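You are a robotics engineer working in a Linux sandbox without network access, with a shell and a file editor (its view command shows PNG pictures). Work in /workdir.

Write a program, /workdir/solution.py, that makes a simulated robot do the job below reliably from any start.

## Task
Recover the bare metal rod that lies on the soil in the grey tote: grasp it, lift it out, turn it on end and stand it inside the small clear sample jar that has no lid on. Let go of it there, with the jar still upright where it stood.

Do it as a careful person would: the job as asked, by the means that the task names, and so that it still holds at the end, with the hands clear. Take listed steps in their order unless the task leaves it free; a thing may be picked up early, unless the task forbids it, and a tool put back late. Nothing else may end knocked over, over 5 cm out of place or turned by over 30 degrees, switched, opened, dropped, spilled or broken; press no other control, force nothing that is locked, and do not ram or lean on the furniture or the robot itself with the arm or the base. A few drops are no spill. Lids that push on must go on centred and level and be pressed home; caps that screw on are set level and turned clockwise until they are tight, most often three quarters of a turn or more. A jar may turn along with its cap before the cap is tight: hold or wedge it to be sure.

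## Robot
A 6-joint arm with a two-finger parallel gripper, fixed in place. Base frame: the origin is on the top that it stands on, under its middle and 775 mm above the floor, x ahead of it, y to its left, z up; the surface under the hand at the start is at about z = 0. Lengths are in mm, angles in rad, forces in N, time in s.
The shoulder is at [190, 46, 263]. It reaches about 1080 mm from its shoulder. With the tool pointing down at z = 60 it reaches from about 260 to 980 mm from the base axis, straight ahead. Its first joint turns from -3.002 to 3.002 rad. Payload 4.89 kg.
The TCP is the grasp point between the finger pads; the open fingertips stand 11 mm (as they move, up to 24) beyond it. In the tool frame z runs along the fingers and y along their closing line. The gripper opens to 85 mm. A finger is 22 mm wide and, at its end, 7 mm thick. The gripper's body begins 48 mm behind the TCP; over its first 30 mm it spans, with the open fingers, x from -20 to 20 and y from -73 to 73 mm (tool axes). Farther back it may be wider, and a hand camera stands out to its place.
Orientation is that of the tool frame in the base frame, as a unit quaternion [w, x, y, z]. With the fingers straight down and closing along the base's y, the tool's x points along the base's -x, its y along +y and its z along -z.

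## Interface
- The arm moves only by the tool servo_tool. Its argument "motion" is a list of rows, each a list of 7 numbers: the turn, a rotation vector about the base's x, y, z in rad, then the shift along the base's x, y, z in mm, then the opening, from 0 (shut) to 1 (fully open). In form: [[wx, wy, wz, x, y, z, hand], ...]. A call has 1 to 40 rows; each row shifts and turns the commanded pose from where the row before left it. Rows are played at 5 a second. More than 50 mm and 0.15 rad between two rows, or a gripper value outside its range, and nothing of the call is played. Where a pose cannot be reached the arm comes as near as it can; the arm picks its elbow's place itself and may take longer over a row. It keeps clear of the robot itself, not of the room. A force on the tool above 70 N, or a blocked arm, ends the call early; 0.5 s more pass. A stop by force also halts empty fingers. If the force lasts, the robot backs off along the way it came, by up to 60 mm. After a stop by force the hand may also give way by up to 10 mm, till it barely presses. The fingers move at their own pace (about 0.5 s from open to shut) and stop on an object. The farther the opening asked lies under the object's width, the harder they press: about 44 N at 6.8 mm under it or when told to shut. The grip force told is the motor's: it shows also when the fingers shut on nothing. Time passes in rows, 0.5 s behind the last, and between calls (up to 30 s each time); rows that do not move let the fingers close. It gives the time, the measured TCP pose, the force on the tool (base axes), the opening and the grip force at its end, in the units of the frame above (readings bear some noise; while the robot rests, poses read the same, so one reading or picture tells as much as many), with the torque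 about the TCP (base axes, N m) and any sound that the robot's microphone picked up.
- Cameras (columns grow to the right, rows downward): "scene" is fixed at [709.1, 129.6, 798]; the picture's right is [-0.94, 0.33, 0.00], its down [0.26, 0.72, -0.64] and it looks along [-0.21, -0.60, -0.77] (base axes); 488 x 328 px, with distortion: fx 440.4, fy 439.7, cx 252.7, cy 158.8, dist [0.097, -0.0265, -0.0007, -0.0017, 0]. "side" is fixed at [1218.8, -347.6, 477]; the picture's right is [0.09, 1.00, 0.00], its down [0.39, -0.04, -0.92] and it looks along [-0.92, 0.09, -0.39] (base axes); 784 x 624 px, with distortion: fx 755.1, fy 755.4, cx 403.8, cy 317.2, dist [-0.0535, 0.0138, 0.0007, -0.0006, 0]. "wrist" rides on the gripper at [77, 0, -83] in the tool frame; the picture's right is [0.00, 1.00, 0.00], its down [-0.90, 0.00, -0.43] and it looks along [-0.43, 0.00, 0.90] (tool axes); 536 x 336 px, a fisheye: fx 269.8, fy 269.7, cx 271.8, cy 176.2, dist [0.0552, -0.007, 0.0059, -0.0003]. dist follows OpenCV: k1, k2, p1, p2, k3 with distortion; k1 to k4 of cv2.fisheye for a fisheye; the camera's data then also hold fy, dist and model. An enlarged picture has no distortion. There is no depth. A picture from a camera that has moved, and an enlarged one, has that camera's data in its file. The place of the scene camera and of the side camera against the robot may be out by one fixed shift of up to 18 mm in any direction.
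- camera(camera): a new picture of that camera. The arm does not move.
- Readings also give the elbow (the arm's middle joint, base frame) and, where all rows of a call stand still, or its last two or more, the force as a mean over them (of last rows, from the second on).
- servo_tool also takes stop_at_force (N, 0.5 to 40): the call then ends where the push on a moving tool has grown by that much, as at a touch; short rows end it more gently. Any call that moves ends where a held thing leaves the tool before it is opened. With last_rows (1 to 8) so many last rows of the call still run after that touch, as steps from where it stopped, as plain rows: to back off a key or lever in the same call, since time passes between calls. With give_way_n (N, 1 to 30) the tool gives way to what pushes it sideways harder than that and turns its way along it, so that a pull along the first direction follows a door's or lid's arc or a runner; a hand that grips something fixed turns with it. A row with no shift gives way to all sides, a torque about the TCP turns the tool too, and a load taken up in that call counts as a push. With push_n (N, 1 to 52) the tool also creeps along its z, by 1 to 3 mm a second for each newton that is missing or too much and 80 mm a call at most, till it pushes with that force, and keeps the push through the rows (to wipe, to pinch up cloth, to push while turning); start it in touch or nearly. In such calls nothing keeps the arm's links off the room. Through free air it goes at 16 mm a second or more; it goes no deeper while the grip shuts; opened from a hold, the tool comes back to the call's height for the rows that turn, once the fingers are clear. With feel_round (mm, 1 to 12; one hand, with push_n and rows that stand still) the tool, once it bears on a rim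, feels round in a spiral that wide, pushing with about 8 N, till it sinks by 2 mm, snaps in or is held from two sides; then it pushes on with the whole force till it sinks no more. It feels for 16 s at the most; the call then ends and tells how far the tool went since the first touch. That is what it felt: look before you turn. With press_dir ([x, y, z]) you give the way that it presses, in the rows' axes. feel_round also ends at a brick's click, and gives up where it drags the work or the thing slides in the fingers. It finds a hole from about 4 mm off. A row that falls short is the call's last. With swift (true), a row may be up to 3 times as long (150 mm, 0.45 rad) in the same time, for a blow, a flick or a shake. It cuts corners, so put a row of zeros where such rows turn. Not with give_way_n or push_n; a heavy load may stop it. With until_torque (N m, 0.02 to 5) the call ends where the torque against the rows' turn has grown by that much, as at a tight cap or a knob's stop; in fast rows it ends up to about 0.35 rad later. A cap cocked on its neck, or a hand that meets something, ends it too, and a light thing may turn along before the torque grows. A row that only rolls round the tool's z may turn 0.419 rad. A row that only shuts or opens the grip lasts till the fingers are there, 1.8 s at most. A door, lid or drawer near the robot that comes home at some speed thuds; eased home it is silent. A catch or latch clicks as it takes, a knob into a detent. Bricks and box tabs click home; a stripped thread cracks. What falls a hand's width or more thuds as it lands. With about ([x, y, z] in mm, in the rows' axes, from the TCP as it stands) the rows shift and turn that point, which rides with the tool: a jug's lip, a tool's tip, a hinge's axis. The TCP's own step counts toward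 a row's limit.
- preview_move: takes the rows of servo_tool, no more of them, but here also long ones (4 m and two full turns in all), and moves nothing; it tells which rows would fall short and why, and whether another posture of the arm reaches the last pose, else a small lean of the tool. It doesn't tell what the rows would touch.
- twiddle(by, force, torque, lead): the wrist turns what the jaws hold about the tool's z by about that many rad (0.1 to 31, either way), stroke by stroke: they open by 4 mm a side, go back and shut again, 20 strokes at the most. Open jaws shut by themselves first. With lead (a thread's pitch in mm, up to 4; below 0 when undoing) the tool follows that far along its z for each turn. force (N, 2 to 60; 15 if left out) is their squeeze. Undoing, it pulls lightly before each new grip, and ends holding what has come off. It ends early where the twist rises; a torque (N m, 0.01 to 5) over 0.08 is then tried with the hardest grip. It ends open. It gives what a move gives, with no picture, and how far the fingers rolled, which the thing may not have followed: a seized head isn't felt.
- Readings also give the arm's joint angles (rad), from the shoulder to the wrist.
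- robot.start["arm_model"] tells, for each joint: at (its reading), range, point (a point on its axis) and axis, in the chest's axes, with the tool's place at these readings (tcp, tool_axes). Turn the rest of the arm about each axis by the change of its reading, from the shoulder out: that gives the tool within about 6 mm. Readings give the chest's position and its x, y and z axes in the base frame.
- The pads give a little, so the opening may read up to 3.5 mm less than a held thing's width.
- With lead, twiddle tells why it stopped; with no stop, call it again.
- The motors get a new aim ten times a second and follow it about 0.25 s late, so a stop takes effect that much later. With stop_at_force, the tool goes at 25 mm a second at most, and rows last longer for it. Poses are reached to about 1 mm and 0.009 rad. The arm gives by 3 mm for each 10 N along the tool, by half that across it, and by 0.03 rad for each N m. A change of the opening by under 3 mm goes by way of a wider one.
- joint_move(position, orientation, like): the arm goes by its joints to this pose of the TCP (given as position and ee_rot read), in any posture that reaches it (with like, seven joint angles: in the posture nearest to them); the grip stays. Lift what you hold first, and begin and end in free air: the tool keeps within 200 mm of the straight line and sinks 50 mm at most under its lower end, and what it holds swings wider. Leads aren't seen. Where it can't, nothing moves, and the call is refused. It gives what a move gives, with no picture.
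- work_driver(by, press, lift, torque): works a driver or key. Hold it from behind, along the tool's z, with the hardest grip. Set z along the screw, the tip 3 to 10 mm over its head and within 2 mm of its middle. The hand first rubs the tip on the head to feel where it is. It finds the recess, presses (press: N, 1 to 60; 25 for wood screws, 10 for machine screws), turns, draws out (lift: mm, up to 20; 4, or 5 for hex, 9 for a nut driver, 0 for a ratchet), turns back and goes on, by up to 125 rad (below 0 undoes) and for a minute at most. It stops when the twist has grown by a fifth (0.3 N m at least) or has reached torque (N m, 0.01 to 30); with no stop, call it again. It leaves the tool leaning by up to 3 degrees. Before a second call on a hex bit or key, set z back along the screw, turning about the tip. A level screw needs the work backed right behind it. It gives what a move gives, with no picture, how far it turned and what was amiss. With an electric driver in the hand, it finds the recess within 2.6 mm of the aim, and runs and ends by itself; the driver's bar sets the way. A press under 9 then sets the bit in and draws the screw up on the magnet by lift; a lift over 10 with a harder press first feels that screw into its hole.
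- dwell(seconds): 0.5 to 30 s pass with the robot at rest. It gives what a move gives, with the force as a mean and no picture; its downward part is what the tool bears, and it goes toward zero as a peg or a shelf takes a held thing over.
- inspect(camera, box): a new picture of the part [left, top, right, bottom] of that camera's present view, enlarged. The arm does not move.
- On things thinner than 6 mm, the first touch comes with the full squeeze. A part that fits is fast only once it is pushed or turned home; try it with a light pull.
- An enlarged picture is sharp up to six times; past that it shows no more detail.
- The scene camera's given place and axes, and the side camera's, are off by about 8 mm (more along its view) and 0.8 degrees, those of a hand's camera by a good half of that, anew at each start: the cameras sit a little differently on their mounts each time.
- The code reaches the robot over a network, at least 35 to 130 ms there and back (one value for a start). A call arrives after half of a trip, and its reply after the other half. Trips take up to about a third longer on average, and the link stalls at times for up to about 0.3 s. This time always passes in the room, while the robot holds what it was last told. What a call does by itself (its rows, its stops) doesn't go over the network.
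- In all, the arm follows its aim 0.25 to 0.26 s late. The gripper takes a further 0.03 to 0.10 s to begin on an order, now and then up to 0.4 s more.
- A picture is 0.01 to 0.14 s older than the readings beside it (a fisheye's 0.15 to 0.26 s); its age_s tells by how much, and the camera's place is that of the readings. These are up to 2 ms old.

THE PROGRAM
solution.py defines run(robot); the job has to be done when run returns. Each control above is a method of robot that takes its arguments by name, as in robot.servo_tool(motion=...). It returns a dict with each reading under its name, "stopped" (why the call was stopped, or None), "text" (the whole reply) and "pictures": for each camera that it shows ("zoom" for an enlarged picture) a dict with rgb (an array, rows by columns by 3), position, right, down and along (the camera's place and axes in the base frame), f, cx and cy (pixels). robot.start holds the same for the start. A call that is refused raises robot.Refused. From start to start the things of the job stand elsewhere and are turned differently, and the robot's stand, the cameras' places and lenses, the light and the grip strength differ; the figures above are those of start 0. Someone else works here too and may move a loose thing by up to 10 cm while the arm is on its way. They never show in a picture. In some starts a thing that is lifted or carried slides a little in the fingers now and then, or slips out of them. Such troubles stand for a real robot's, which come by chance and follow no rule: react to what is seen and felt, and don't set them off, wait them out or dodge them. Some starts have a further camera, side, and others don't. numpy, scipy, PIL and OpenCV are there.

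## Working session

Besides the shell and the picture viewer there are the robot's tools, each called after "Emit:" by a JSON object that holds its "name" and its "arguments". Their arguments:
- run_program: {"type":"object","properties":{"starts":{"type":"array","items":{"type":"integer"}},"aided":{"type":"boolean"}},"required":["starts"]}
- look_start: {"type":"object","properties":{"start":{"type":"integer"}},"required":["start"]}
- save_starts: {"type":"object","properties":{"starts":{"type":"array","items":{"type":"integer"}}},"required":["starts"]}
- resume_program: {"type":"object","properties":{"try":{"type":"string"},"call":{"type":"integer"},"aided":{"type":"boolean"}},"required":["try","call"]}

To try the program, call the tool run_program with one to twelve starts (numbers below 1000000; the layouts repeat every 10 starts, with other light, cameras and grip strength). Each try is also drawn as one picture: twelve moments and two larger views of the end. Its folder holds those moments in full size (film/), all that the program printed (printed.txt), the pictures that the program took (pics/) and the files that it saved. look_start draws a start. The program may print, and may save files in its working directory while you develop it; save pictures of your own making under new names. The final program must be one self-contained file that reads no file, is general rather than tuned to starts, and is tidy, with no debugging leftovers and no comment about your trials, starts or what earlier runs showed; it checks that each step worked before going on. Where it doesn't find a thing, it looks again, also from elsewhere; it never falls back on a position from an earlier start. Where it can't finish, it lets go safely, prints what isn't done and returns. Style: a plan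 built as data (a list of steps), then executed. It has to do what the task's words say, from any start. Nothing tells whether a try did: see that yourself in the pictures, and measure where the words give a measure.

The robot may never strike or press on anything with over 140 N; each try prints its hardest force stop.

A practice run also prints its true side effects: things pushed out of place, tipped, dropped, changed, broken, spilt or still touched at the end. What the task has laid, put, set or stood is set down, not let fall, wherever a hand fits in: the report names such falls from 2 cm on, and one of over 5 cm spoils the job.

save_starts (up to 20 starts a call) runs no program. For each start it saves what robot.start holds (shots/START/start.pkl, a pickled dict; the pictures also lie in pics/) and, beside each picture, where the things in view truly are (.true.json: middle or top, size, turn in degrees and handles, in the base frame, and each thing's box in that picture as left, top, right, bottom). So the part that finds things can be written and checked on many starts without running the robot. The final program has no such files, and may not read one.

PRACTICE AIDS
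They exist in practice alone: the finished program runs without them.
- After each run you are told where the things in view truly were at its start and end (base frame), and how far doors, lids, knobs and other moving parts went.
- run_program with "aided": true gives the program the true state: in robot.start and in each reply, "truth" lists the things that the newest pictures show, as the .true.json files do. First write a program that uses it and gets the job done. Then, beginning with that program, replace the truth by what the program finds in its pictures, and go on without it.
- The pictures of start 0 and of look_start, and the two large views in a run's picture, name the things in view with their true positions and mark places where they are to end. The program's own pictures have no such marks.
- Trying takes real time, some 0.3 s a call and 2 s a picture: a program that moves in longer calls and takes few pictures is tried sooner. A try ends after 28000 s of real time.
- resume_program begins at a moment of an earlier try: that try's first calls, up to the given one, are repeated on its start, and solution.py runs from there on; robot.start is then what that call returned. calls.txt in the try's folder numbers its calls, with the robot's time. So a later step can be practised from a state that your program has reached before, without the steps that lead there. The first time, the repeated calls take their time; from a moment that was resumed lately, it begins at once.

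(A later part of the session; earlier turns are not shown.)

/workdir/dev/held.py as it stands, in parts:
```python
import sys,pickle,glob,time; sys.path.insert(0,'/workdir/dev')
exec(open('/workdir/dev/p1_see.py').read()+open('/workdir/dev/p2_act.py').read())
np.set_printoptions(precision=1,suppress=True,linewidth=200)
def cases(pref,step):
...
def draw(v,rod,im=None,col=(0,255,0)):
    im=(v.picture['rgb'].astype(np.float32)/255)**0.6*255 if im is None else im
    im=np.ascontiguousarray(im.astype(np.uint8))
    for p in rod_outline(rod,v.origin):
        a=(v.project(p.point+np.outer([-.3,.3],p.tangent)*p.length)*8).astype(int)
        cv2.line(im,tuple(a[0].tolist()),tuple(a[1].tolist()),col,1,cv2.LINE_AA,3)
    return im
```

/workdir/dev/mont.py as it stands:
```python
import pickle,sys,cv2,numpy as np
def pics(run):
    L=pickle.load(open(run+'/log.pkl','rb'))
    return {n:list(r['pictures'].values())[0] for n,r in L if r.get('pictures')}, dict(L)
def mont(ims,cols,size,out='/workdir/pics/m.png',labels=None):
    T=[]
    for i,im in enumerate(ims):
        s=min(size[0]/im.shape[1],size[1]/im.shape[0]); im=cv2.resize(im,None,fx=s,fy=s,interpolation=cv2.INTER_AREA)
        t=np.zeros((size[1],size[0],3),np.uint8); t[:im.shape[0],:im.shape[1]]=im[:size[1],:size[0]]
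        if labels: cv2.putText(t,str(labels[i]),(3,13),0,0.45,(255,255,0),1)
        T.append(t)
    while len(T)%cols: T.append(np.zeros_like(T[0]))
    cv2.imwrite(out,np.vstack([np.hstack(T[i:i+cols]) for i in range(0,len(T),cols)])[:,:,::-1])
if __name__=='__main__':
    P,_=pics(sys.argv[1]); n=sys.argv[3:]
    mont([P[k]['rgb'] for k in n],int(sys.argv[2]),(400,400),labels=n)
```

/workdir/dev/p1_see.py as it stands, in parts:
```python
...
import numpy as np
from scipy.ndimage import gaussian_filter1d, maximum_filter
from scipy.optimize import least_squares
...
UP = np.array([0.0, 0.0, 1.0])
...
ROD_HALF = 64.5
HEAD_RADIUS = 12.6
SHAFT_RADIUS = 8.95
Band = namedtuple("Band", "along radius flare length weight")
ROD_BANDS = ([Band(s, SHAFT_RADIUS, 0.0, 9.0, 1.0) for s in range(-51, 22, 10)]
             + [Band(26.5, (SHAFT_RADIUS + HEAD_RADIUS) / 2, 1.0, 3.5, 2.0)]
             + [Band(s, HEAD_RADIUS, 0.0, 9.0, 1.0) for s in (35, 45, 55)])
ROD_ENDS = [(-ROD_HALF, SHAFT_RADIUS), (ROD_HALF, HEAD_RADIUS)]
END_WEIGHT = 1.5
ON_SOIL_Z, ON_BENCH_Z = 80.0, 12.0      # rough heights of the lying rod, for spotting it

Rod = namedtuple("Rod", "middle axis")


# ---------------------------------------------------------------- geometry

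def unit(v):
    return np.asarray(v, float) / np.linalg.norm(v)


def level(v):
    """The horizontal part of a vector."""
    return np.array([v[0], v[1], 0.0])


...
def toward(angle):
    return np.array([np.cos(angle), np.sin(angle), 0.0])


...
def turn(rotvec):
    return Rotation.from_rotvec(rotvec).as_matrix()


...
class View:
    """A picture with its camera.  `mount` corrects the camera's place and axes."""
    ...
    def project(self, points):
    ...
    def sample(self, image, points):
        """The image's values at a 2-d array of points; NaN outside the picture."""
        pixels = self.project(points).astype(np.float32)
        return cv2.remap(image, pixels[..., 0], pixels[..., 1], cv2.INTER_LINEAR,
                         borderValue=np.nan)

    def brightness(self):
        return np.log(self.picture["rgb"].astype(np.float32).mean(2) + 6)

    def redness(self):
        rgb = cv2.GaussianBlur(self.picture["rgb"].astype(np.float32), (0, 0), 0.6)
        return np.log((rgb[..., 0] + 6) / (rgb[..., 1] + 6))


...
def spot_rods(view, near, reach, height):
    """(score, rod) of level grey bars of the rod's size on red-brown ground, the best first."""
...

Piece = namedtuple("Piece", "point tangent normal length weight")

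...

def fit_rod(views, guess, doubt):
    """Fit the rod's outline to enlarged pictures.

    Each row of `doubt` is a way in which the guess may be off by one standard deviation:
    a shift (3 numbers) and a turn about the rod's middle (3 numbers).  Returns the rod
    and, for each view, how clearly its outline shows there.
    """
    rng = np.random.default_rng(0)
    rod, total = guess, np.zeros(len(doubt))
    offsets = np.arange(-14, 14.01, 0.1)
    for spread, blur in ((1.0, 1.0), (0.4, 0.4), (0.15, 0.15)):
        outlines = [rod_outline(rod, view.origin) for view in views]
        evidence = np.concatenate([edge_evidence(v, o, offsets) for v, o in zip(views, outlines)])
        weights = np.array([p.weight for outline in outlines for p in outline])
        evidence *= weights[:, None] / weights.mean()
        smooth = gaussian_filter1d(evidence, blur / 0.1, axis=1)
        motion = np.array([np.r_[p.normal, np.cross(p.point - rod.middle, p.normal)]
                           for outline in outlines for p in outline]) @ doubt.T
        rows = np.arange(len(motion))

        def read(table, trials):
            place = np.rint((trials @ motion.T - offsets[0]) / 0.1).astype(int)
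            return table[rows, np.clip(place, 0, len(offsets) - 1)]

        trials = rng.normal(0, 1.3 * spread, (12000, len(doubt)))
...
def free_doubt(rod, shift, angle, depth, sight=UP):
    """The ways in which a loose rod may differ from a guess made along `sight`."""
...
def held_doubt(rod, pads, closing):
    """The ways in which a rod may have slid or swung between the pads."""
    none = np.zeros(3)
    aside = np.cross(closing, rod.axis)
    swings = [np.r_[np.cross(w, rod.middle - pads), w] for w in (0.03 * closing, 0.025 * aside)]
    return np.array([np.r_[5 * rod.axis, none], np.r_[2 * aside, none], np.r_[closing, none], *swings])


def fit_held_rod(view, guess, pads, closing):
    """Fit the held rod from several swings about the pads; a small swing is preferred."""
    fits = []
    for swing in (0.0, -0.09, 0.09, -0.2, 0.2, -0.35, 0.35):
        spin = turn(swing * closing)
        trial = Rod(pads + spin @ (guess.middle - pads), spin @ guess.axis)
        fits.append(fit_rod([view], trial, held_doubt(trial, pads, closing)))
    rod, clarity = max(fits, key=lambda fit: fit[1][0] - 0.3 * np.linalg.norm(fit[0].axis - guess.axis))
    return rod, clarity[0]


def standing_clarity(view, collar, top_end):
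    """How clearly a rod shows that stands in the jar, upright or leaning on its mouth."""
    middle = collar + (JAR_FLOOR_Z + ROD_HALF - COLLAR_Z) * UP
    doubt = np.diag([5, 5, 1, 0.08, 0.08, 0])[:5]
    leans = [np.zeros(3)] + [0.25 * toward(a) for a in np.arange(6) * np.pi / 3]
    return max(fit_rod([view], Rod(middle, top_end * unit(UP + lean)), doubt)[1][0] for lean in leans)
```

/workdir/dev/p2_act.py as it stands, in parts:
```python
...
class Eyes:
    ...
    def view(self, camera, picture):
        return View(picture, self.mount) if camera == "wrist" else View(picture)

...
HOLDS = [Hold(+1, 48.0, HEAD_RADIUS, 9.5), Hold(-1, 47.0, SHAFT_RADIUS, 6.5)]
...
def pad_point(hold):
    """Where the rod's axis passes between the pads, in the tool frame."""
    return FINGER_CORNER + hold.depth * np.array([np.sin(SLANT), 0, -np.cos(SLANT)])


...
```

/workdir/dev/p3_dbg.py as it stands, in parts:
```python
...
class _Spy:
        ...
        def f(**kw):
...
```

View /workdir/pics/m.png

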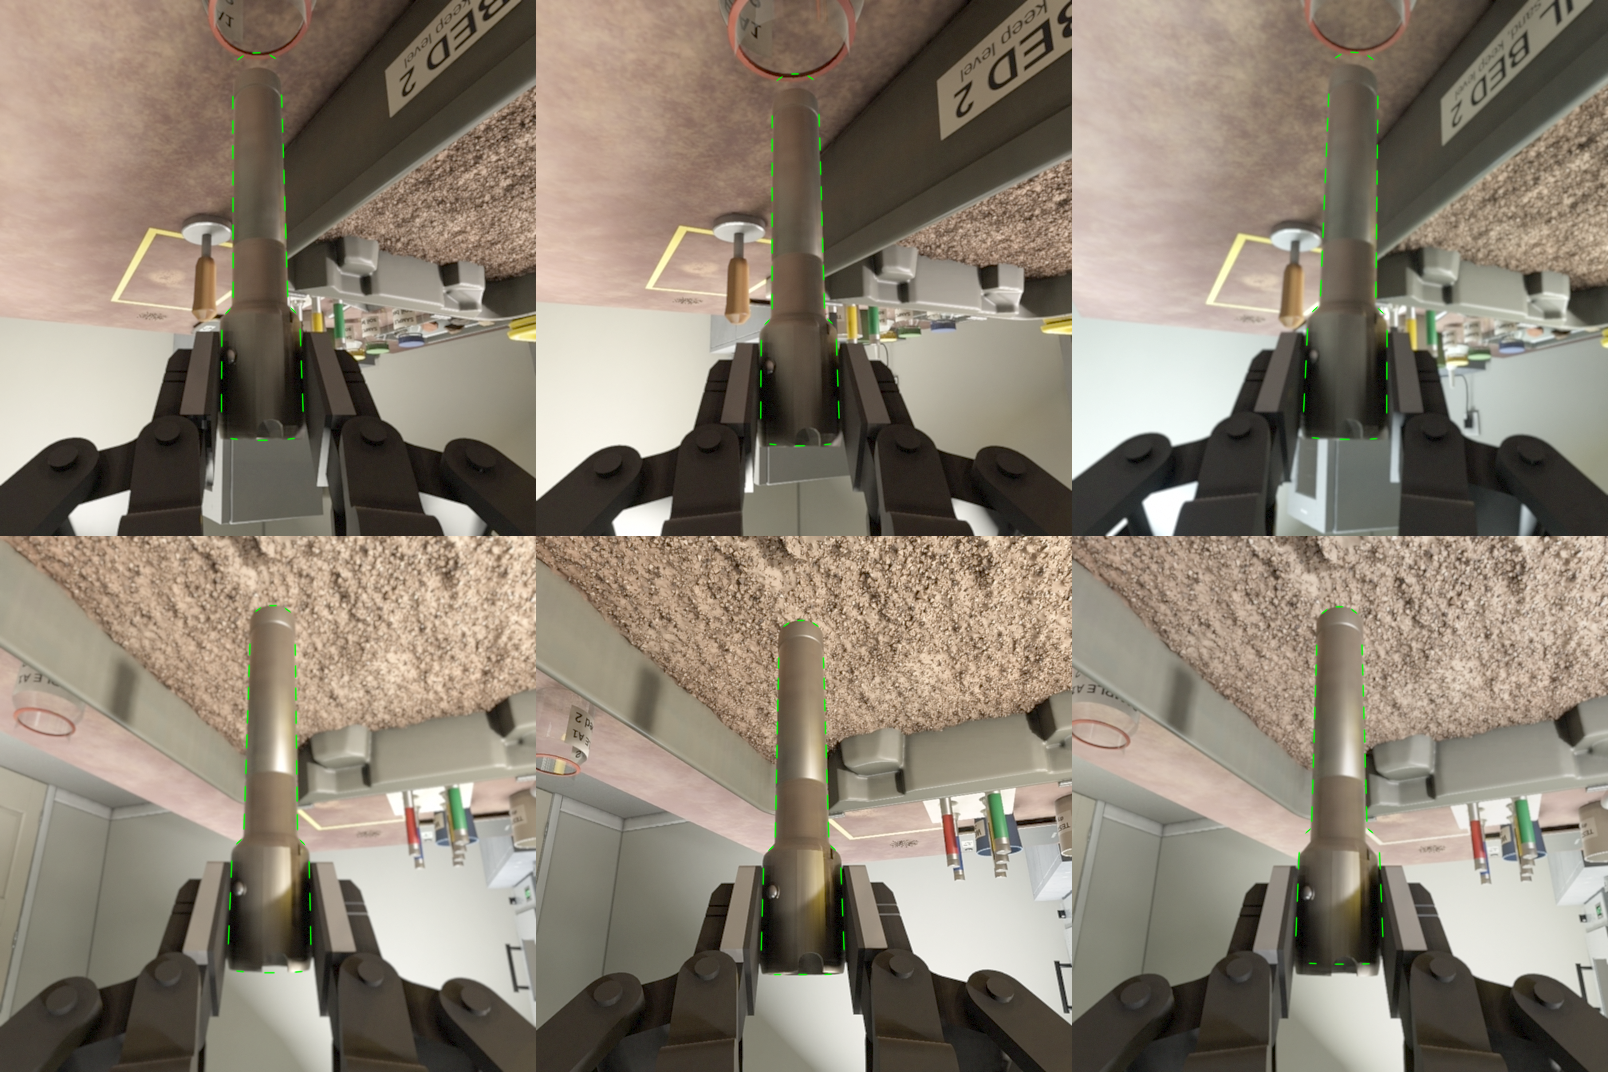

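```bash
cd /workdir
cat > dev/bench.py <<'E'
exec(open('/workdir/dev/held.py').read())
import os, multiprocessing as mp
def load(pats):
    C=[]
    for p in pats:
        for st in ('line','turn'):
            C+=[(st,)+c for c in cases(p,st)]
    return C
def one(i):
    st,n,v,tcp,A,t=C[i]
    pads=tcp+A@pad_point(HOLDS[0]); cl=A[:,1]; c=np.array(t['centre']); f=unit(level(A[:,2]))
    out=[]
    for sw,sl in ((0,0),(-0.08,4),(0.08,6)):
        ax=turn(sw*cl)@unit(pads-c); g=Rod(pads-(np.linalg.norm(pads-c)-sl)*ax,ax)
        r,q=fit_held_rod(v,g,pads,cl); e=r.middle-c
        tilt=np.degrees(r.axis@f); true=t['tilt']*(np.sign(tilt) if t['tilt']>1 else 0)
        out.append((e@f,e[2],tilt-true,e@f-64.5*np.radians(tilt-true),q))
    return out
def test(name):
    t0=time.time()
    with mp.Pool(2) as P: R=np.array(P.map(one,range(len(C))))
    a=np.abs(R)
    print(name,'mean',R[...,:4].mean((0,1)),'sd',R[...,:4].std((0,1)),'max',a[...,:4].max((0,1)),'foot>4:',(a[...,3]>4).sum(0),'tilt>3:',(a[...,2]>3).sum(0),'q',np.percentile(R[...,4],[0,50]).round(2).tolist(),sorted({C[i][0][0]+C[i][1] for i in np.nonzero((a[...,2:4]>[3,4]).any((1,2)))[0]}),f'{time.time()-t0:.0f}s',flush=True)
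    return R
cv2.setNumThreads(1)
E
cat > dev/t.py <<'E'
exec(open('dev/bench.py').read())
from scipy.ndimage import maximum_filter1d
import scipy.ndimage as nd
C=load(['00[678]*']); print(len(C))
src=open('dev/p1_see.py').read()
exec(src[src.index('def fit_held_rod'):src.index('def standing_cl')].replace(', -0.2, 0.2, -0.35, 0.35',''))
test('base')
def gaussian_filter1d(e,s,axis): return nd.gaussian_filter1d(maximum_filter1d(e,int(1.5*s)|1,axis=axis),s*0.7,axis=axis)
test('maxfilter')
ROD_BANDS.insert(0,Band(-59.5,SHAFT_RADIUS,0.,6.,1.5))
test('+band')
E
OMP_NUM_THREADS=1 OPENBLAS_NUM_THREADS=1 python3 dev/t.py
```

```text
85
base mean [1.1 0.3 0.6 0.5] sd [1.  1.3 1.5 1.6] max [ 3.4 10.   5.   6.3] foot>4: [2 4 6] tilt>3: [7 9 6] q [0.62, 0.9] ['l23', 'l25', 'l26', 'l30', 'l34', 'l42', 'l46', 'l48', 'l49', 'l50', 'l51', 'l53', 't52'] 62s
maxfilter mean [1.  0.5 0.7 0.3] sd [1.1 0.9 1.3 1.5] max [3.8 4.1 5.6 6. ] foot>4: [2 2 6] tilt>3: [7 3 7] q [0.59, 0.9] ['l23', 'l25', 'l36', 'l38', 'l42', 'l46', 'l48', 'l49', 'l50', 'l51', 'l53', 't52'] 59s
+band mean [ 0.9  0.6  0.8 -0. ] sd [1.1 0.9 1.5 1.9] max [ 3.2  4.1  6.4 10. ] foot>4: [ 4  4 11] tilt>3: [6 3 9] q [0.64, 0.89] ['l25', 'l27', 'l33', 'l36', 'l38', 'l42', 'l46', 'l48', 'l49', 'l50', 'l51', 'l53'] 58s
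```

```bash
cd /workdir; cat > dev/t.py <<'E'
exec(open('dev/bench.py').read())
from mont import mont
C=load(['00[678]*']); ims=[];lab=[]
for st,n,v,tcp,A,t in C:
    if st!='line' or n not in ('23','25','26','27','33','36','38','42','46','48','50','51'): continue
    c=np.array(t['centre']); ac=A[:,1]
    P=c+np.arange(-100,15,0.25)[:,None,None]*UP+np.arange(-16,16,0.25)[None,:,None]*ac
    im=np.nan_to_num(np.dstack([v.sample(v.picture['rgb'][...,k].astype(np.float32),P) for k in range(3)]))
    ims.append((np.clip(im/np.percentile(im,97),0,1)**0.7*255).astype(np.uint8)); lab.append(n+' '+str(t['tilt']))
mont(ims[:24],12,(128,460),labels=lab)
E
python3 dev/t.py
```

```text
(no output)
```

View /workdir/pics/m.png

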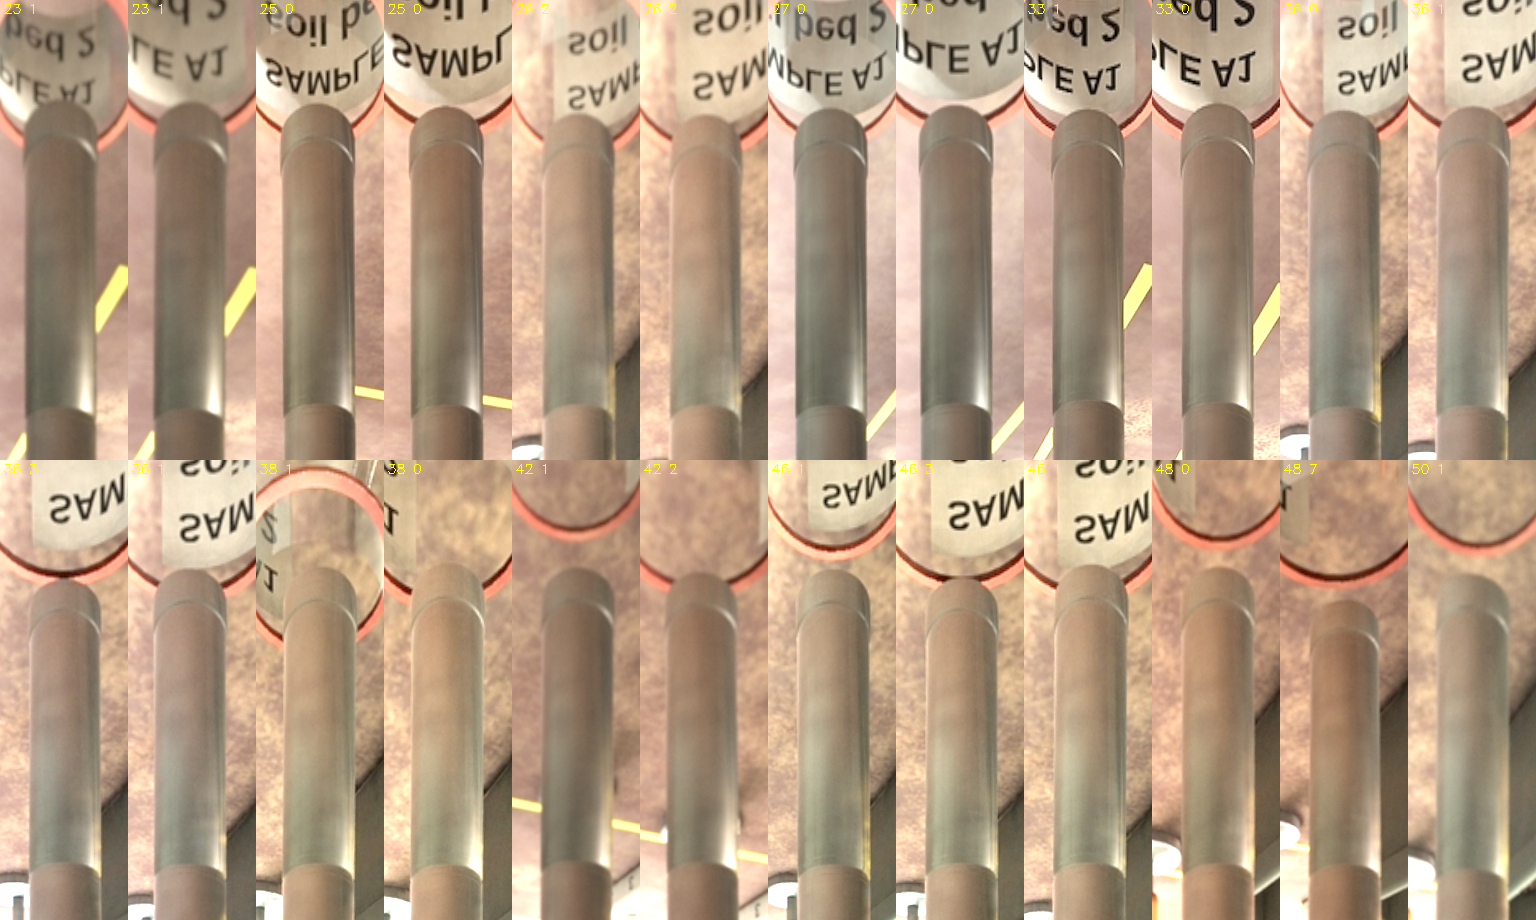

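```bash
cd /workdir; cp dev/p1_see.py dev/p1_see.v2; python3 - <<'E'
s=open('dev/p1_see.py').read()
a=s.index('Band = namedtuple'); b=s.index('ON_SOIL_Z')
s=s[:a]+'''Band = namedtuple("Band", "along radius flare length weight")
ROD_BANDS = ([Band(s, SHAFT_RADIUS, 0.0, 9.0, 1.0) for s in range(-51, 22, 10)]
             + [Band(26.5, (SHAFT_RADIUS + HEAD_RADIUS) / 2, 1.0, 3.5, 2.0)]
             + [Band(s, HEAD_RADIUS, 0.0, 9.0, 1.0) for s in (35, 45, 55)])
ROD_ENDS = [(-ROD_HALF, SHAFT_RADIUS), (ROD_HALF, HEAD_RADIUS)]
ROD_SEAMS = [-56.8, 3.9]
END_WEIGHT = 4.0
SEAM_WEIGHT = 2.0
SEAM_SCALE = 0.1
'''+s[b:]
a=s.index('Piece = namedtuple'); b=s.index('def fit_rod')
s=s[:a]+'''Piece = namedtuple("Piece", "points normal weight is_seam")
PIECE_STEPS = np.linspace(-1, 1, 25)[:, None]


def rod_outline(rod, eye):
    """The pieces of the rod's outline and its seams, as they are seen from `eye`."""
    ahead = (rod.middle - eye) @ rod.axis
    sight = rod.middle - eye - ahead * rod.axis
    away, across = unit(sight), unit(np.cross(rod.axis, sight))

    def side(band, way):
        lean = (band.flare * (ahead + band.along) - band.radius) / np.linalg.norm(sight)
        lean = np.clip(lean, -0.9, 0.9)
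        radial = way * across * np.sqrt(1 - lean ** 2) + away * lean
        middle = rod.middle + band.along * rod.axis + band.radius * radial
        points = middle + PIECE_STEPS * band.length / 2 * unit(rod.axis + band.flare * radial)
        return Piece(points, unit(radial - band.flare * rod.axis), band.weight, False)

    def arc(along, radius, is_seam):
        far_side = not is_seam and (ahead + along) * along < 0
        bulge = away if far_side else -away
        points = rod.middle + along * rod.axis + radius * (np.cos(PIECE_STEPS) * bulge
                                                           + np.sin(PIECE_STEPS) * across)
        normal = unit(np.cross(across, points.mean(0) - eye))
        return Piece(points, normal * np.sign(along * normal @ rod.axis),
                     SEAM_WEIGHT if is_seam else END_WEIGHT, is_seam)

    return ([side(band, way) for band, way in product(ROD_BANDS, (-1, 1))]
            + [arc(along, radius, False) for along, radius in ROD_ENDS]
            + [arc(along, SHAFT_RADIUS, True) for along in ROD_SEAMS])


def edge_evidence(view, pieces, offsets):
    """For each piece, how much each offset along its normal looks like the rod's edge.

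    The edge is a sharp step in brightness; beyond it the ground is redder and rougher.
    A seam is a faint step in brightness.
    """
    step = offsets[1] - offsets[0]
    points = np.concatenate([p.points[:, None] + offsets[:, None] * p.normal for p in pieces])
    bright, red = (view.sample(image, points) for image in (view.brightness(), view.redness()))

    def rise(profiles, width):
        n = max(1, round(width / step))
        kernel = np.r_[-np.ones(n), 0, np.ones(n)][None] / n
        return cv2.sepFilter2D(profiles, -1, kernel, np.ones(1), borderType=cv2.BORDER_REPLICATE)

    def typical(profiles):
        return np.median(profiles.reshape(len(pieces), -1, len(offsets)), axis=1)

    rough = np.log(typical(np.abs(bright - np.roll(bright, 2, axis=0))) + 0.03)
    sharp = np.abs(typical(rise(bright, 0.4)))
    edge = (np.tanh(sharp / 0.35) + np.tanh(np.maximum(typical(rise(red, 2.0)), 0) / 0.12)
            + np.tanh(np.maximum(rise(rough, 1.5), 0) / 1.2))
    is_seam = np.array([[p.is_seam] for p in pieces])
    return np.nan_to_num(np.where(is_seam, np.tanh(sharp / SEAM_SCALE), edge))


'''+s[b:]
s=s.replace("np.cross(p.point - rod.middle, p.normal)","np.cross(p.points.mean(0) - rod.middle, p.normal)")
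open('dev/p1_see.py','w').write(s)
s=open('dev/held.py').read()
s=s.replace("v.project(p.point+np.outer([-.3,.3],p.tangent)*p.length)*8","v.project(p.points[3:-3])*8").replace("cv2.line(im,tuple(a[0].tolist()),tuple(a[1].tolist()),col,1,cv2.LINE_AA,3)","cv2.polylines(im,[a.astype(np.int32)],False,col,1,cv2.LINE_AA,3)")
open('dev/held.py','w').write(s)
E
cat > dev/t.py <<'E'
exec(open('dev/bench.py').read())
from scipy.ndimage import maximum_filter1d
import scipy.ndimage as nd
C=load(['00[678]*']); print(len(C))
src=open('dev/p1_see.py').read()
exec(src[src.index('def fit_held_rod'):src.index('def standing_cl')].replace(', -0.2, 0.2, -0.35, 0.35',''))
test('arcs')
def gaussian_filter1d(e,s,axis): return nd.gaussian_filter1d(maximum_filter1d(e,int(1.5*s)|1,axis=axis),s*0.7,axis=axis)
test('maxfilter')
SEAM_WEIGHT=4.
test('seam4')
E
OMP_NUM_THREADS=1 OPENBLAS_NUM_THREADS=1 python3 dev/t.py
```

```text
85
arcs mean [1.2 0.3 0.7 0.3] sd [1.2 1.7 1.5 1.8] max [ 4.  10.9  6.   6.5] foot>4: [7 7 5] tilt>3: [5 4 7] q [0.58, 0.83] ['l23', 'l26', 'l30', 'l36', 'l38', 'l46', 'l49', 'l50', 'l51', 'l52', 'l53', 't42'] 55s
maxfilter mean [1.  0.6 0.8 0.1] sd [1.3 1.3 1.3 1.8] max [ 4.4 10.   6.8  7.4] foot>4: [6 7 8] tilt>3: [5 1 6] q [0.59, 0.82] ['l23', 'l26', 'l30', 'l36', 'l40', 'l42', 'l46', 'l48', 'l49', 'l50', 'l53'] 55s
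seam4 mean [ 1.1  0.5  1.  -0. ] sd [1.1 1.5 1.2 1.8] max [ 3.9 12.6  7.4  7.7] foot>4: [3 6 7] tilt>3: [3 3 6] q [0.56, 0.78] ['l23', 'l25', 'l26', 'l35', 'l36', 'l42', 'l46', 'l49', 'l50'] 60s
```

```bash
cd /workdir; cat > dev/t.py <<'E'
exec(open('dev/bench.py').read())
from mont import mont
C=load(['00[678]*']); ims=[];lab=[]; seen=set()
for st,n,v,tcp,A,t in C:
    if st!='line' or n not in ('23','25','26','30','36','42','46','49','50','53','21','48') or n in seen: continue
    seen.add(n)
    c=np.array(t['centre']); pads=tcp+A@pad_point(HOLDS[0])
    e=edge_evidence(v,rod_outline(Rod(c,UP),v.origin),np.arange(-14,14.01,.1))
    e=np.vstack([e[0:24:2],e[1:24:2],e[24:]]); e[-2:]*=2
    im=cv2.applyColorMap((np.clip(e/2,0,1)*255).astype(np.uint8),cv2.COLORMAP_INFERNO)[...,::-1]
    im=np.ascontiguousarray(cv2.resize(im,(380,28*12),interpolation=cv2.INTER_NEAREST)); im[::6,190]=(0,255,0); im[[144,288]]=255
    ims.append(im); lab.append(n+' '+str(t['tilt']))
mont(ims,4,(390,345),labels=lab)
E
python3 dev/t.py
```

```text
(no output)
```

View /workdir/pics/m.png

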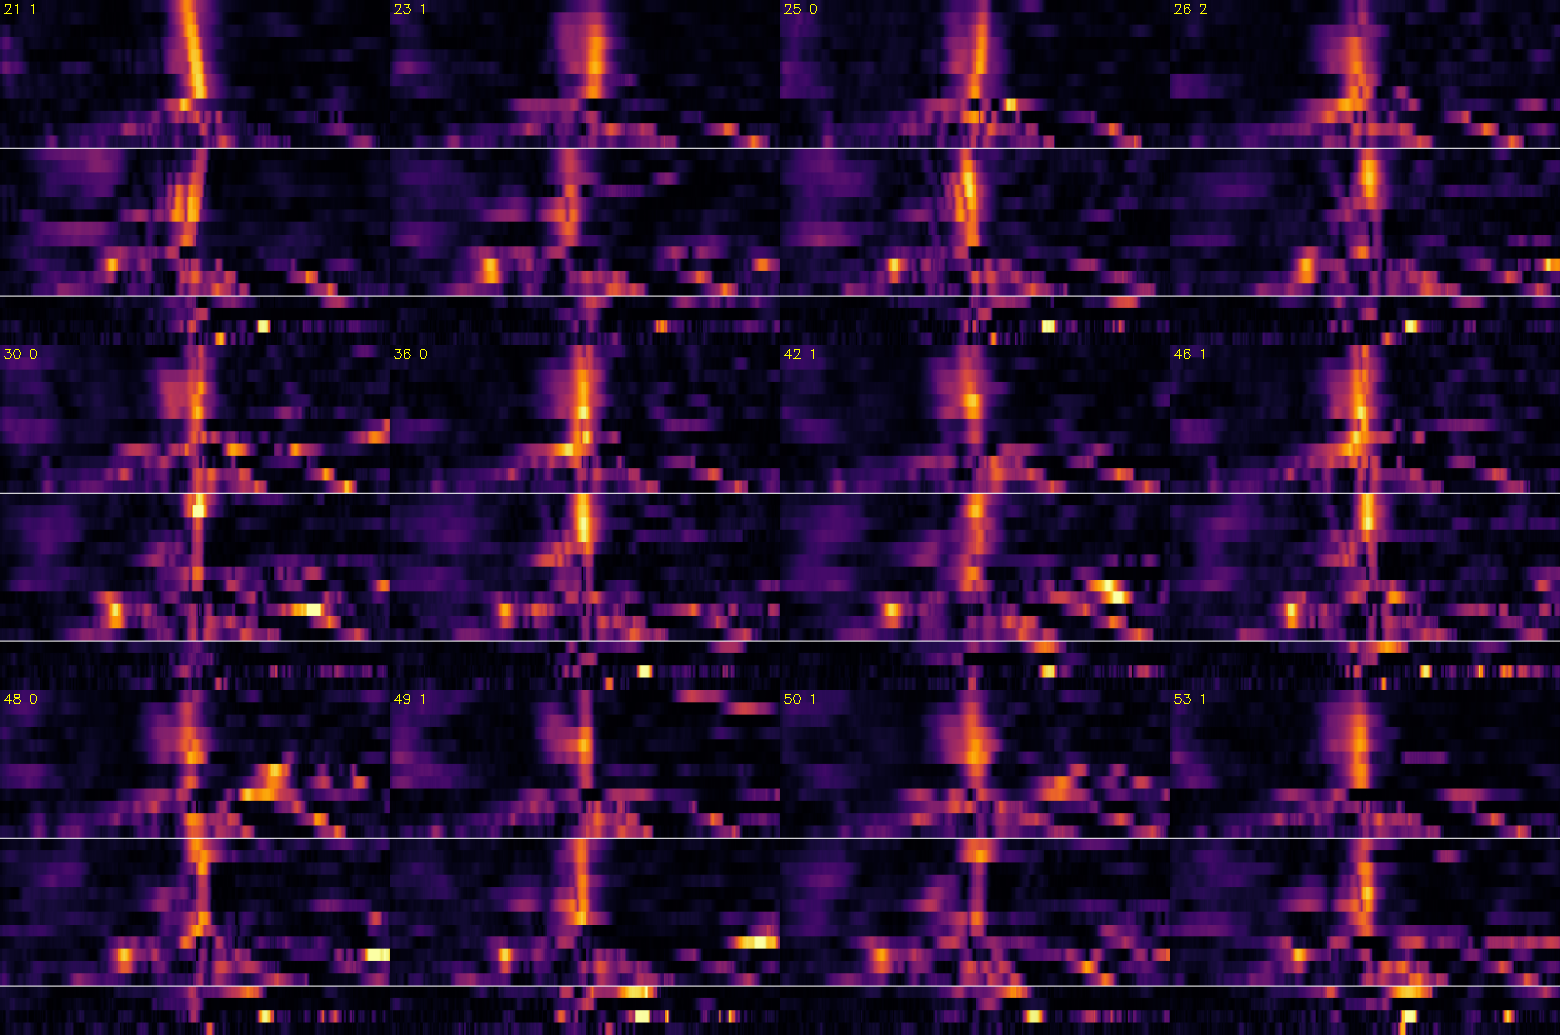

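```bash
cd /workdir; sed -i 's/SEAM_WEIGHT if is_seam else END_WEIGHT, is_seam)/SEAM_WEIGHT if is_seam else END_WEIGHT, True)/; s/ROD_SEAMS = .*/ROD_SEAMS = [3.9]/; s/SEAM_SCALE = 0.1/SEAM_SCALE = 0.15/' dev/p1_see.py
cat > dev/t.py <<'E'
exec(open('dev/bench.py').read())
from scipy.ndimage import maximum_filter1d
import scipy.ndimage as nd
C=load(['00[678]*']); print(len(C))
src=open('dev/p1_see.py').read()
exec(src[src.index('def fit_held_rod'):src.index('def standing_cl')].replace(', -0.2, 0.2, -0.35, 0.35',''))
def gaussian_filter1d(e,s,axis): return nd.gaussian_filter1d(maximum_filter1d(e,int(1.5*s)|1,axis=axis),s*0.7,axis=axis)
test('sharp ends')
END_WEIGHT=7.; SEAM_WEIGHT=3.
test('end7')
B=list(ROD_BANDS)
ROD_BANDS[8:]=[b._replace(weight=0.5*b.weight) for b in B[8:]]
test('head half')
ROD_BANDS[8:]=[]
test('no head')
E
OMP_NUM_THREADS=1 OPENBLAS_NUM_THREADS=1 python3 dev/t.py
```

```text
85
sharp ends mean [1.1 0.8 0.9 0.1] sd [0.8 0.7 1.  1.3] max [3.5 3.8 5.3 9. ] foot>4: [0 4 1] tilt>3: [0 3 2] q [0.66, 0.85] ['l23', 'l26', 'l28', 'l32', 'l48', 't53'] 57s
end7 mean [1.2 0.8 0.9 0.2] sd [0.7 0.7 1.  1.3] max [3.1 3.7 5.6 9.3] foot>4: [1 3 1] tilt>3: [2 3 1] q [0.62, 0.84] ['l23', 'l30', 'l32', 'l42', 'l48', 'l53'] 57s
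head half mean [1.2 0.8 0.9 0.1] sd [0.8 0.7 1.  1.1] max [3.1 2.2 4.9 8.1] foot>4: [0 1 2] tilt>3: [1 1 1] q [0.61, 0.87] ['l23', 'l30', 'l42', 'l53'] 57s
no head mean [0.9 0.7 0.7 0.2] sd [0.9 0.7 1.2 1.2] max [3.3 2.1 5.  8.7] foot>4: [0 1 3] tilt>3: [1 1 0] q [0.72, 0.92] ['l23', 'l26', 'l53', 't53'] 40s
```

```bash
cd /workdir; cat > dev/t.py <<'E'
exec(open('dev/bench.py').read())
from scipy.ndimage import maximum_filter1d
import scipy.ndimage as nd
from mont import mont
C=[c for c in load(['00[678]*']) if c[1] in('23','30','42','53','26')]
src=open('dev/p1_see.py').read()
exec(src[src.index('def fit_held_rod'):src.index('def standing_cl')].replace(', -0.2, 0.2, -0.35, 0.35',''))
def gaussian_filter1d(e,s,axis): return nd.gaussian_filter1d(maximum_filter1d(e,int(1.5*s)|1,axis=axis),s*0.7,axis=axis)
END_WEIGHT=7.; SEAM_WEIGHT=3.
B=list(ROD_BANDS)
ROD_BANDS[8:]=[b._replace(weight=0.5*b.weight) for b in B[8:]]
ims=[]
for st,n,v,tcp,A,t in C:
    pads=tcp+A@pad_point(HOLDS[0]); cl=A[:,1]; c=np.array(t['centre']); f=unit(level(A[:,2])); o=[];R=[]
    for sw,sl in ((0,0),(-0.08,4),(0.08,6)):
        ax=turn(sw*cl)@unit(pads-c); g=Rod(pads-(np.linalg.norm(pads-c)-sl)*ax,ax)
        r,q=fit_held_rod(v,g,pads,cl); e=r.middle-c; tilt=np.degrees(r.axis@f)
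        o.append(np.array([e@f,e[2],tilt,q*100])); R.append((abs(tilt)+abs(e@f-64.5*np.radians(tilt)),r))
    print(st,n,t['tilt'],*o)
    w=max(R,key=lambda x:x[0])
    if w[0]>6: ims.append(draw(v,w[1]))
mont(ims,3,(536,536))
E
python3 dev/t.py
```

```text
line 23 1 [ 1.2  0.6  2.1 76.2] [ 1.4  0.6  2.1 76.1] [ 1.4  0.6  2.2 76.5]
line 23 1 [ 2.1  1.1  3.2 74.9] [ 1.1  1.   1.9 73.9] [ 2.5  1.   3.7 75.2]
line 26 2 [ 1.4  0.7 -0.5 80.3] [ 1.4  0.8 -0.5 80.3] [ 1.3  0.8 -0.5 80.7]
line 26 2 [ 2.1  0.9 -0.2 74.6] [ 2.1  0.9 -0.2 74.3] [ 1.9  1.  -0.1 73.6]
line 30 0 [-3.   1.1 -1.5 67.1] [ 2.5  1.5 -4.9 61. ] [-1.4  1.1  0.1 67.5]
line 30 1 [-1.2  0.4 -0.2 69.5] [-1.1  0.7  0.2 69.2] [ 1.4  0.6  2.8 72.6]
line 42 1 [ 1.1 -0.9 -0.  75.2] [-1.  -1.3 -2.7 73. ] [ 1.1 -0.9 -0.1 75.7]
line 42 2 [ 2.  -0.8 -0.1 76.5] [ 0.9 -0.8 -1.2 74.7] [ 2.  -0.8  0.2 76.7]
line 53 1 [ 2.2  1.7  0.3 86.4] [ 1.8  1.8 -0.2 84.2] [ 2.2  1.7  0.7 86.1]
line 53 2 [ 1.8  1.1 -0.2 80.9] [ 1.6  1.2 -0.5 79.6] [ 2.   1.1  0.1 81.7]
turn 42 0 [ 1.2 -0.8  1.1 78.4] [ 1.2 -0.8  1.1 77.8] [ 1.3 -0.9  1.3 78.6]
turn 53 1 [ 0.8  1.3  1.2 90.5] [ 0.7  1.3  1.2 90.3] [ 0.9  1.3  1.5 91.1]
```

View /workdir/pics/m.png

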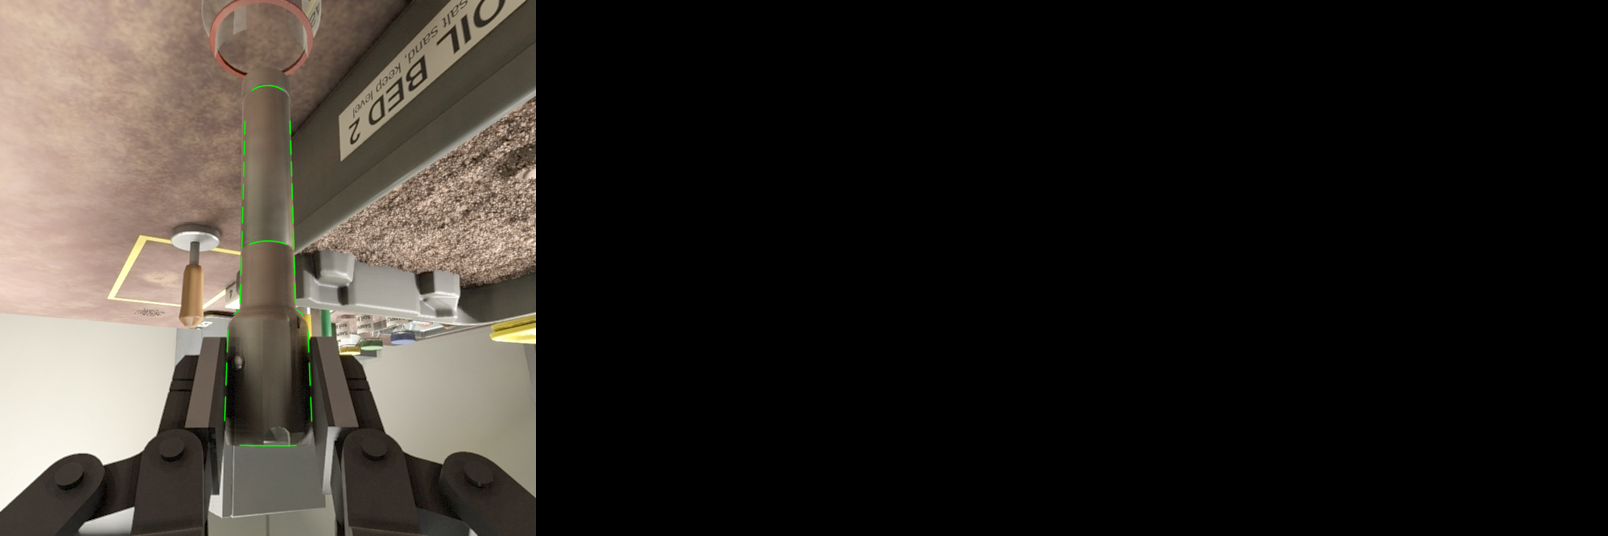

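```bash
cd /workdir; cat > dev/t.py <<'E'
exec(open('dev/bench.py').read())
from scipy.ndimage import maximum_filter1d
import scipy.ndimage as nd
C=load(['00[678]*']); print(len(C))
src=open('dev/p1_see.py').read()
exec(src[src.index('def fit_held_rod'):src.index('def standing_cl')].replace(', -0.2, 0.2, -0.35, 0.35',''))
def gaussian_filter1d(e,s,axis): return nd.gaussian_filter1d(maximum_filter1d(e,int(1.5*s)|1,axis=axis),s*0.7,axis=axis)
B=list(ROD_BANDS)
ROD_BANDS[8:]=[b._replace(weight=0.5*b.weight) for b in B[8:]]
END_WEIGHT=5.; SEAM_WEIGHT=5.; ROD_SEAMS=[-56.8,3.9]
test('groove 5/5')
END_WEIGHT=6.; SEAM_WEIGHT=4.; ROD_ENDS[1]=(65.1,HEAD_RADIUS); ROD_SEAMS=[-56.5,4.1]
test('6/4 head65')
SEAM_SCALE=0.1
test('scale .1')
def held_doubt(rod, pads, closing):
    none = np.zeros(3); aside = np.cross(closing, rod.axis)
    swings = [np.r_[np.cross(w, rod.middle - pads), w] for w in (0.03 * closing, 0.015 * aside)]
    return np.array([np.r_[5 * rod.axis, none], np.r_[0.8 * aside, none], np.r_[0.7*closing, none], *swings])
test('tight aside')
E
OMP_NUM_THREADS=1 OPENBLAS_NUM_THREADS=1 python3 dev/t.py
```

```text
85
groove 5/5 mean [1.2 0.8 1.  0. ] sd [0.8 0.7 0.9 1.1] max [3.1 2.2 6.4 7.3] foot>4: [1 0 3] tilt>3: [2 0 3] q [0.58, 0.77] ['l23', 'l26', 'l49', 'l50'] 56s
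6/4 head65 mean [1.7 0.2 0.8 0.7] sd [1.  0.7 1.1 1.1] max [3.5 2.3 3.4 4.9] foot>4: [3 0 2] tilt>3: [2 1 1] q [0.6, 0.78] ['l23', 'l26', 'l42', 'l46', 'l53'] 56s
scale .1 mean [1.7 0.3 0.9 0.7] sd [0.9 0.7 1.  1.1] max [3.5 2.4 3.3 5. ] foot>4: [1 1 3] tilt>3: [2 1 1] q [0.61, 0.8] ['l23', 'l26', 'l42', 'l46', 'l53'] 60s
tight aside mean [ 0.7  0.2 -0.1  0.9] sd [0.9 0.9 1.2 1.1] max [2.5 4.2 3.6 6.1] foot>4: [1 1 1] tilt>3: [2 2 0] q [0.62, 0.77] ['l26', 'l42', 'l48', 'l51'] 64s
```

```bash
cd /workdir; python3 - <<'E'
s=open('dev/p1_see.py').read()
a=s.index('Band = namedtuple'); b=s.index('ON_SOIL_Z')
s=s[:a]+'''ON_SOIL_Z, ON_BENCH_Z = 80.0, 12.0      # rough heights of the lying rod, for spotting it

# What shows of it: bands of its side and rings round it, each with its weight in a fit.
Band = namedtuple("Band", "along radius flare length weight")
Ring = namedtuple("Ring", "along radius is_end weight")
ROD_BANDS = ([Band(s, SHAFT_RADIUS, 0.0, 9.0, 1.0) for s in range(-51, 22, 10)]
             + [Band(26.5, (SHAFT_RADIUS + HEAD_RADIUS) / 2, 1.0, 3.5, 1.0)]
             + [Band(s, HEAD_RADIUS, 0.0, 9.0, 0.7) for s in (35, 45, 55)])
ROD_RINGS = [Ring(-64.5, SHAFT_RADIUS, True, 6.0), Ring(-56.5, SHAFT_RADIUS, False, 4.0),
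             Ring(4.1, SHAFT_RADIUS, False, 4.0), Ring(65.0, HEAD_RADIUS, True, 6.0)]
'''+s[s.index('\n',b)+1:]
a=s.index('    def arc('); b=s.index('def edge_evidence')
s=s[:a]+'''    def arc(ring):
        faces_eye = ring.is_end and (ahead + ring.along) * ring.along < 0
        radials = np.cos(PIECE_STEPS) * (away if faces_eye else -away) + np.sin(PIECE_STEPS) * across
        points = rod.middle + ring.along * rod.axis + ring.radius * radials
        return Piece(points, unit(np.cross(across, points.mean(0) - eye)), ring.weight, True)

    return [side(band, way) for band, way in product(ROD_BANDS, (-1, 1))] + [arc(ring) for ring in ROD_RINGS]


'''+s[b:]
s=s.replace('"points normal weight is_seam"','"points normal weight is_arc"').replace("The pieces of the rod's outline and its seams, as they are seen from `eye`.","The pieces of the rod's sides and rings, as they are seen from `eye`.")
s=s.replace('''    """For each piece, how much each offset along its normal looks like the rod's edge.

    The edge is a sharp step in brightness; beyond it the ground is redder and rougher.
    A seam is a faint step in brightness.
''','''    """For each piece, how much each offset along its normal looks like that piece.

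    A side is a sharp step in brightness, and beyond it the ground is redder and rougher.
    A ring is a step, however faint, that keeps to the whole of its arc.
''')
s=s.replace('''    edge = (np.tanh(sharp''','''    side = (np.tanh(sharp''').replace('''    is_seam = np.array([[p.is_seam] for p in pieces])
    return np.nan_to_num(np.where(is_seam, np.tanh(sharp / SEAM_SCALE), edge))''','''    return np.nan_to_num(np.where([[p.is_arc] for p in pieces], np.tanh(sharp / 0.12), side))''')
s=s.replace("smooth = gaussian_filter1d(evidence, blur / 0.1, axis=1)","smooth = gaussian_filter1d(maximum_filter1d(evidence, 2 * blur + 1), blur)")
s=s.replace("((1.0, 1.0), (0.4, 0.4), (0.15, 0.15))","((1.0, 7), (0.4, 3), (0.15, 1))")
s=s.replace("import gaussian_filter1d, maximum_filter","import gaussian_filter1d, maximum_filter, maximum_filter1d")
s=s.replace("np.r_[2 * aside, none], np.r_[closing, none]","np.r_[1.3 * aside, none], np.r_[0.7 * closing, none]").replace("0.025 * aside","0.02 * aside")
open('dev/p1_see.py','w').write(s)
E
cat > dev/t.py <<'E'
exec(open('dev/bench.py').read())
C=load(['00[678]*'])
test('final')
T=[];F=[]
for d in sorted(glob.glob('runs/00[678]*')):
    L=pickle.load(open(d+'/log.pkl','rb')); m=L[-1][5]
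    jar=np.array([t['centre'] for e in L for t in e[4].get('truth',[]) if t['name']=='sample jar'][0]); jar[2]=78
    z=[e for e in L if e[2]=='inspect' and e[1].split()[0] in('calibrate',)]
    F.append(standing_clarity(View(z[-1][4]['pictures']['zoom'],m),jar,1))
    T.append(standing_clarity(View(L[-1][4]['pictures']['zoom'],m),jar,1))
print('standing',np.sort(T)[:10]*100,'empty',np.sort(F)[-10:]*100)
E
cat > dev/t2.py <<'E'
exec(open('dev/held.py').read())
rng=np.random.default_rng(0)
T=[];FL=[];E=[];S={'wrist':[],'fixed':[]};FA=[]
for d in sorted(glob.glob('runs/00[678]*')):
    L=pickle.load(open(d+'/log.pkl','rb')); m=L[-1][5]
    c=np.array([t['centre'] for e in L for t in e[4].get('truth',[]) if t['name']=='thick metal rod'][0])
    Z=[View(e[4]['pictures']['zoom'],m) for e in L if e[2]=='inspect' and e[3]['camera']=='wrist' and e[1] in('find the rod','measure the rod')]
    g=Rod(c+rng.normal(0,2,3),unit(np.array([.367,-.929,.04])+rng.normal(0,.04,3)))
    r,q=fit_rod(Z,g,free_doubt(g,3,.08,8)); T.append(q); E.append(np.r_[r.middle-c,r.axis*100])
    FL.append(fit_rod(Z,Rod(c,-g.axis),free_doubt(g,3,.08,8))[1].min())
    for e in L:
        if e[2]=='camera' and e[1] in('find the rod','look over the bench'):
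            cam=e[3]['camera']; w=View(e[4]['pictures'][cam],m if cam=='wrist' else np.zeros(6))
            zs=[x for x in L if x[0]>e[0] and x[2]=='inspect' and x[3]['camera']==cam and x[1]==e[1]]
            if not zs: continue
            v=View(zs[0][4]['pictures']['zoom'],m if cam=='wrist' else np.zeros(6))
            bars=[b for _,b in spot_rods(w,c,200,80) if 0<v.project(b.middle[None])[0].min() and v.project(b.middle[None])[0].max()<v.width]
            if not bars: continue
            b=bars[0]; way=np.sign(b.axis@g.axis); D=free_doubt(b,4,.1,25,b.middle-v.origin)
            S['wrist' if cam=='wrist' else 'fixed'].append([fit_rod([v],Rod(b.middle,k*way*b.axis),D)[1][0] for k in (1,-1)])
            if cam=='wrist':
                for k in range(3):
                    a=toward(rng.uniform(0,6.3)) if k else g.axis; f=Rod(c+rng.choice([-1,1])*rng.uniform(30,50)*unit(np.cross(UP,g.axis)),a)
                    FA.append(fit_rod([v],f,free_doubt(f,4,.1,25,f.middle-v.origin))[1][0])
print('true',np.min(T,0)*100,np.median(T,0)*100,'flipped max',max(FL),'err mean',np.mean(E,0),'sd',np.std(E,0))
for k,v in S.items(): v=np.array(v)*100; print(k,'true',np.sort(v[:,0])[:6],'flip',np.sort(v[:,1])[-4:],'least gap',(v[:,0]-v[:,1]).min())
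print('false',np.sort(FA)[-5:]*100)
E
export OMP_NUM_THREADS=1 OPENBLAS_NUM_THREADS=1; python3 dev/t2.py; python3 dev/t.py
```

```text
true [59.4 75.9 52.7] [87.9 97.  74.9] flipped max 0.41852754 err mean [ -0.2  -0.3   0.8  36.7 -93.    3.6] sd [0.5 0.5 0.3 0.2 0.1 0.5]
wrist true [86.8 88.3 88.9 91.3 93.3 94.2] flip [58.6 58.9 59.2 62.5] least gap 35.458652
fixed true [83.7 84.8 87.7 89.8 91.1 91.2] flip [60.4 62.6 64.6 66.4] least gap 24.833748
false [37.6 39.2 39.4 41.7 42.1]
final mean [1.2 0.4 0.6 0.5] sd [0.9 0.8 1.  1.1] max [2.7 4.1 4.4 6. ] foot>4: [0 1 1] tilt>3: [0 2 1] q [0.6, 0.79] ['l28', 'l48', 'l53'] 132s
standing [47.6 51.8 52.9 54.1 54.6 55.4 55.7 56.3 58.6 58.8] empty [24.5 24.6 24.8 25.1 25.7 27.2 27.5 27.7 29.1 29.7]
```

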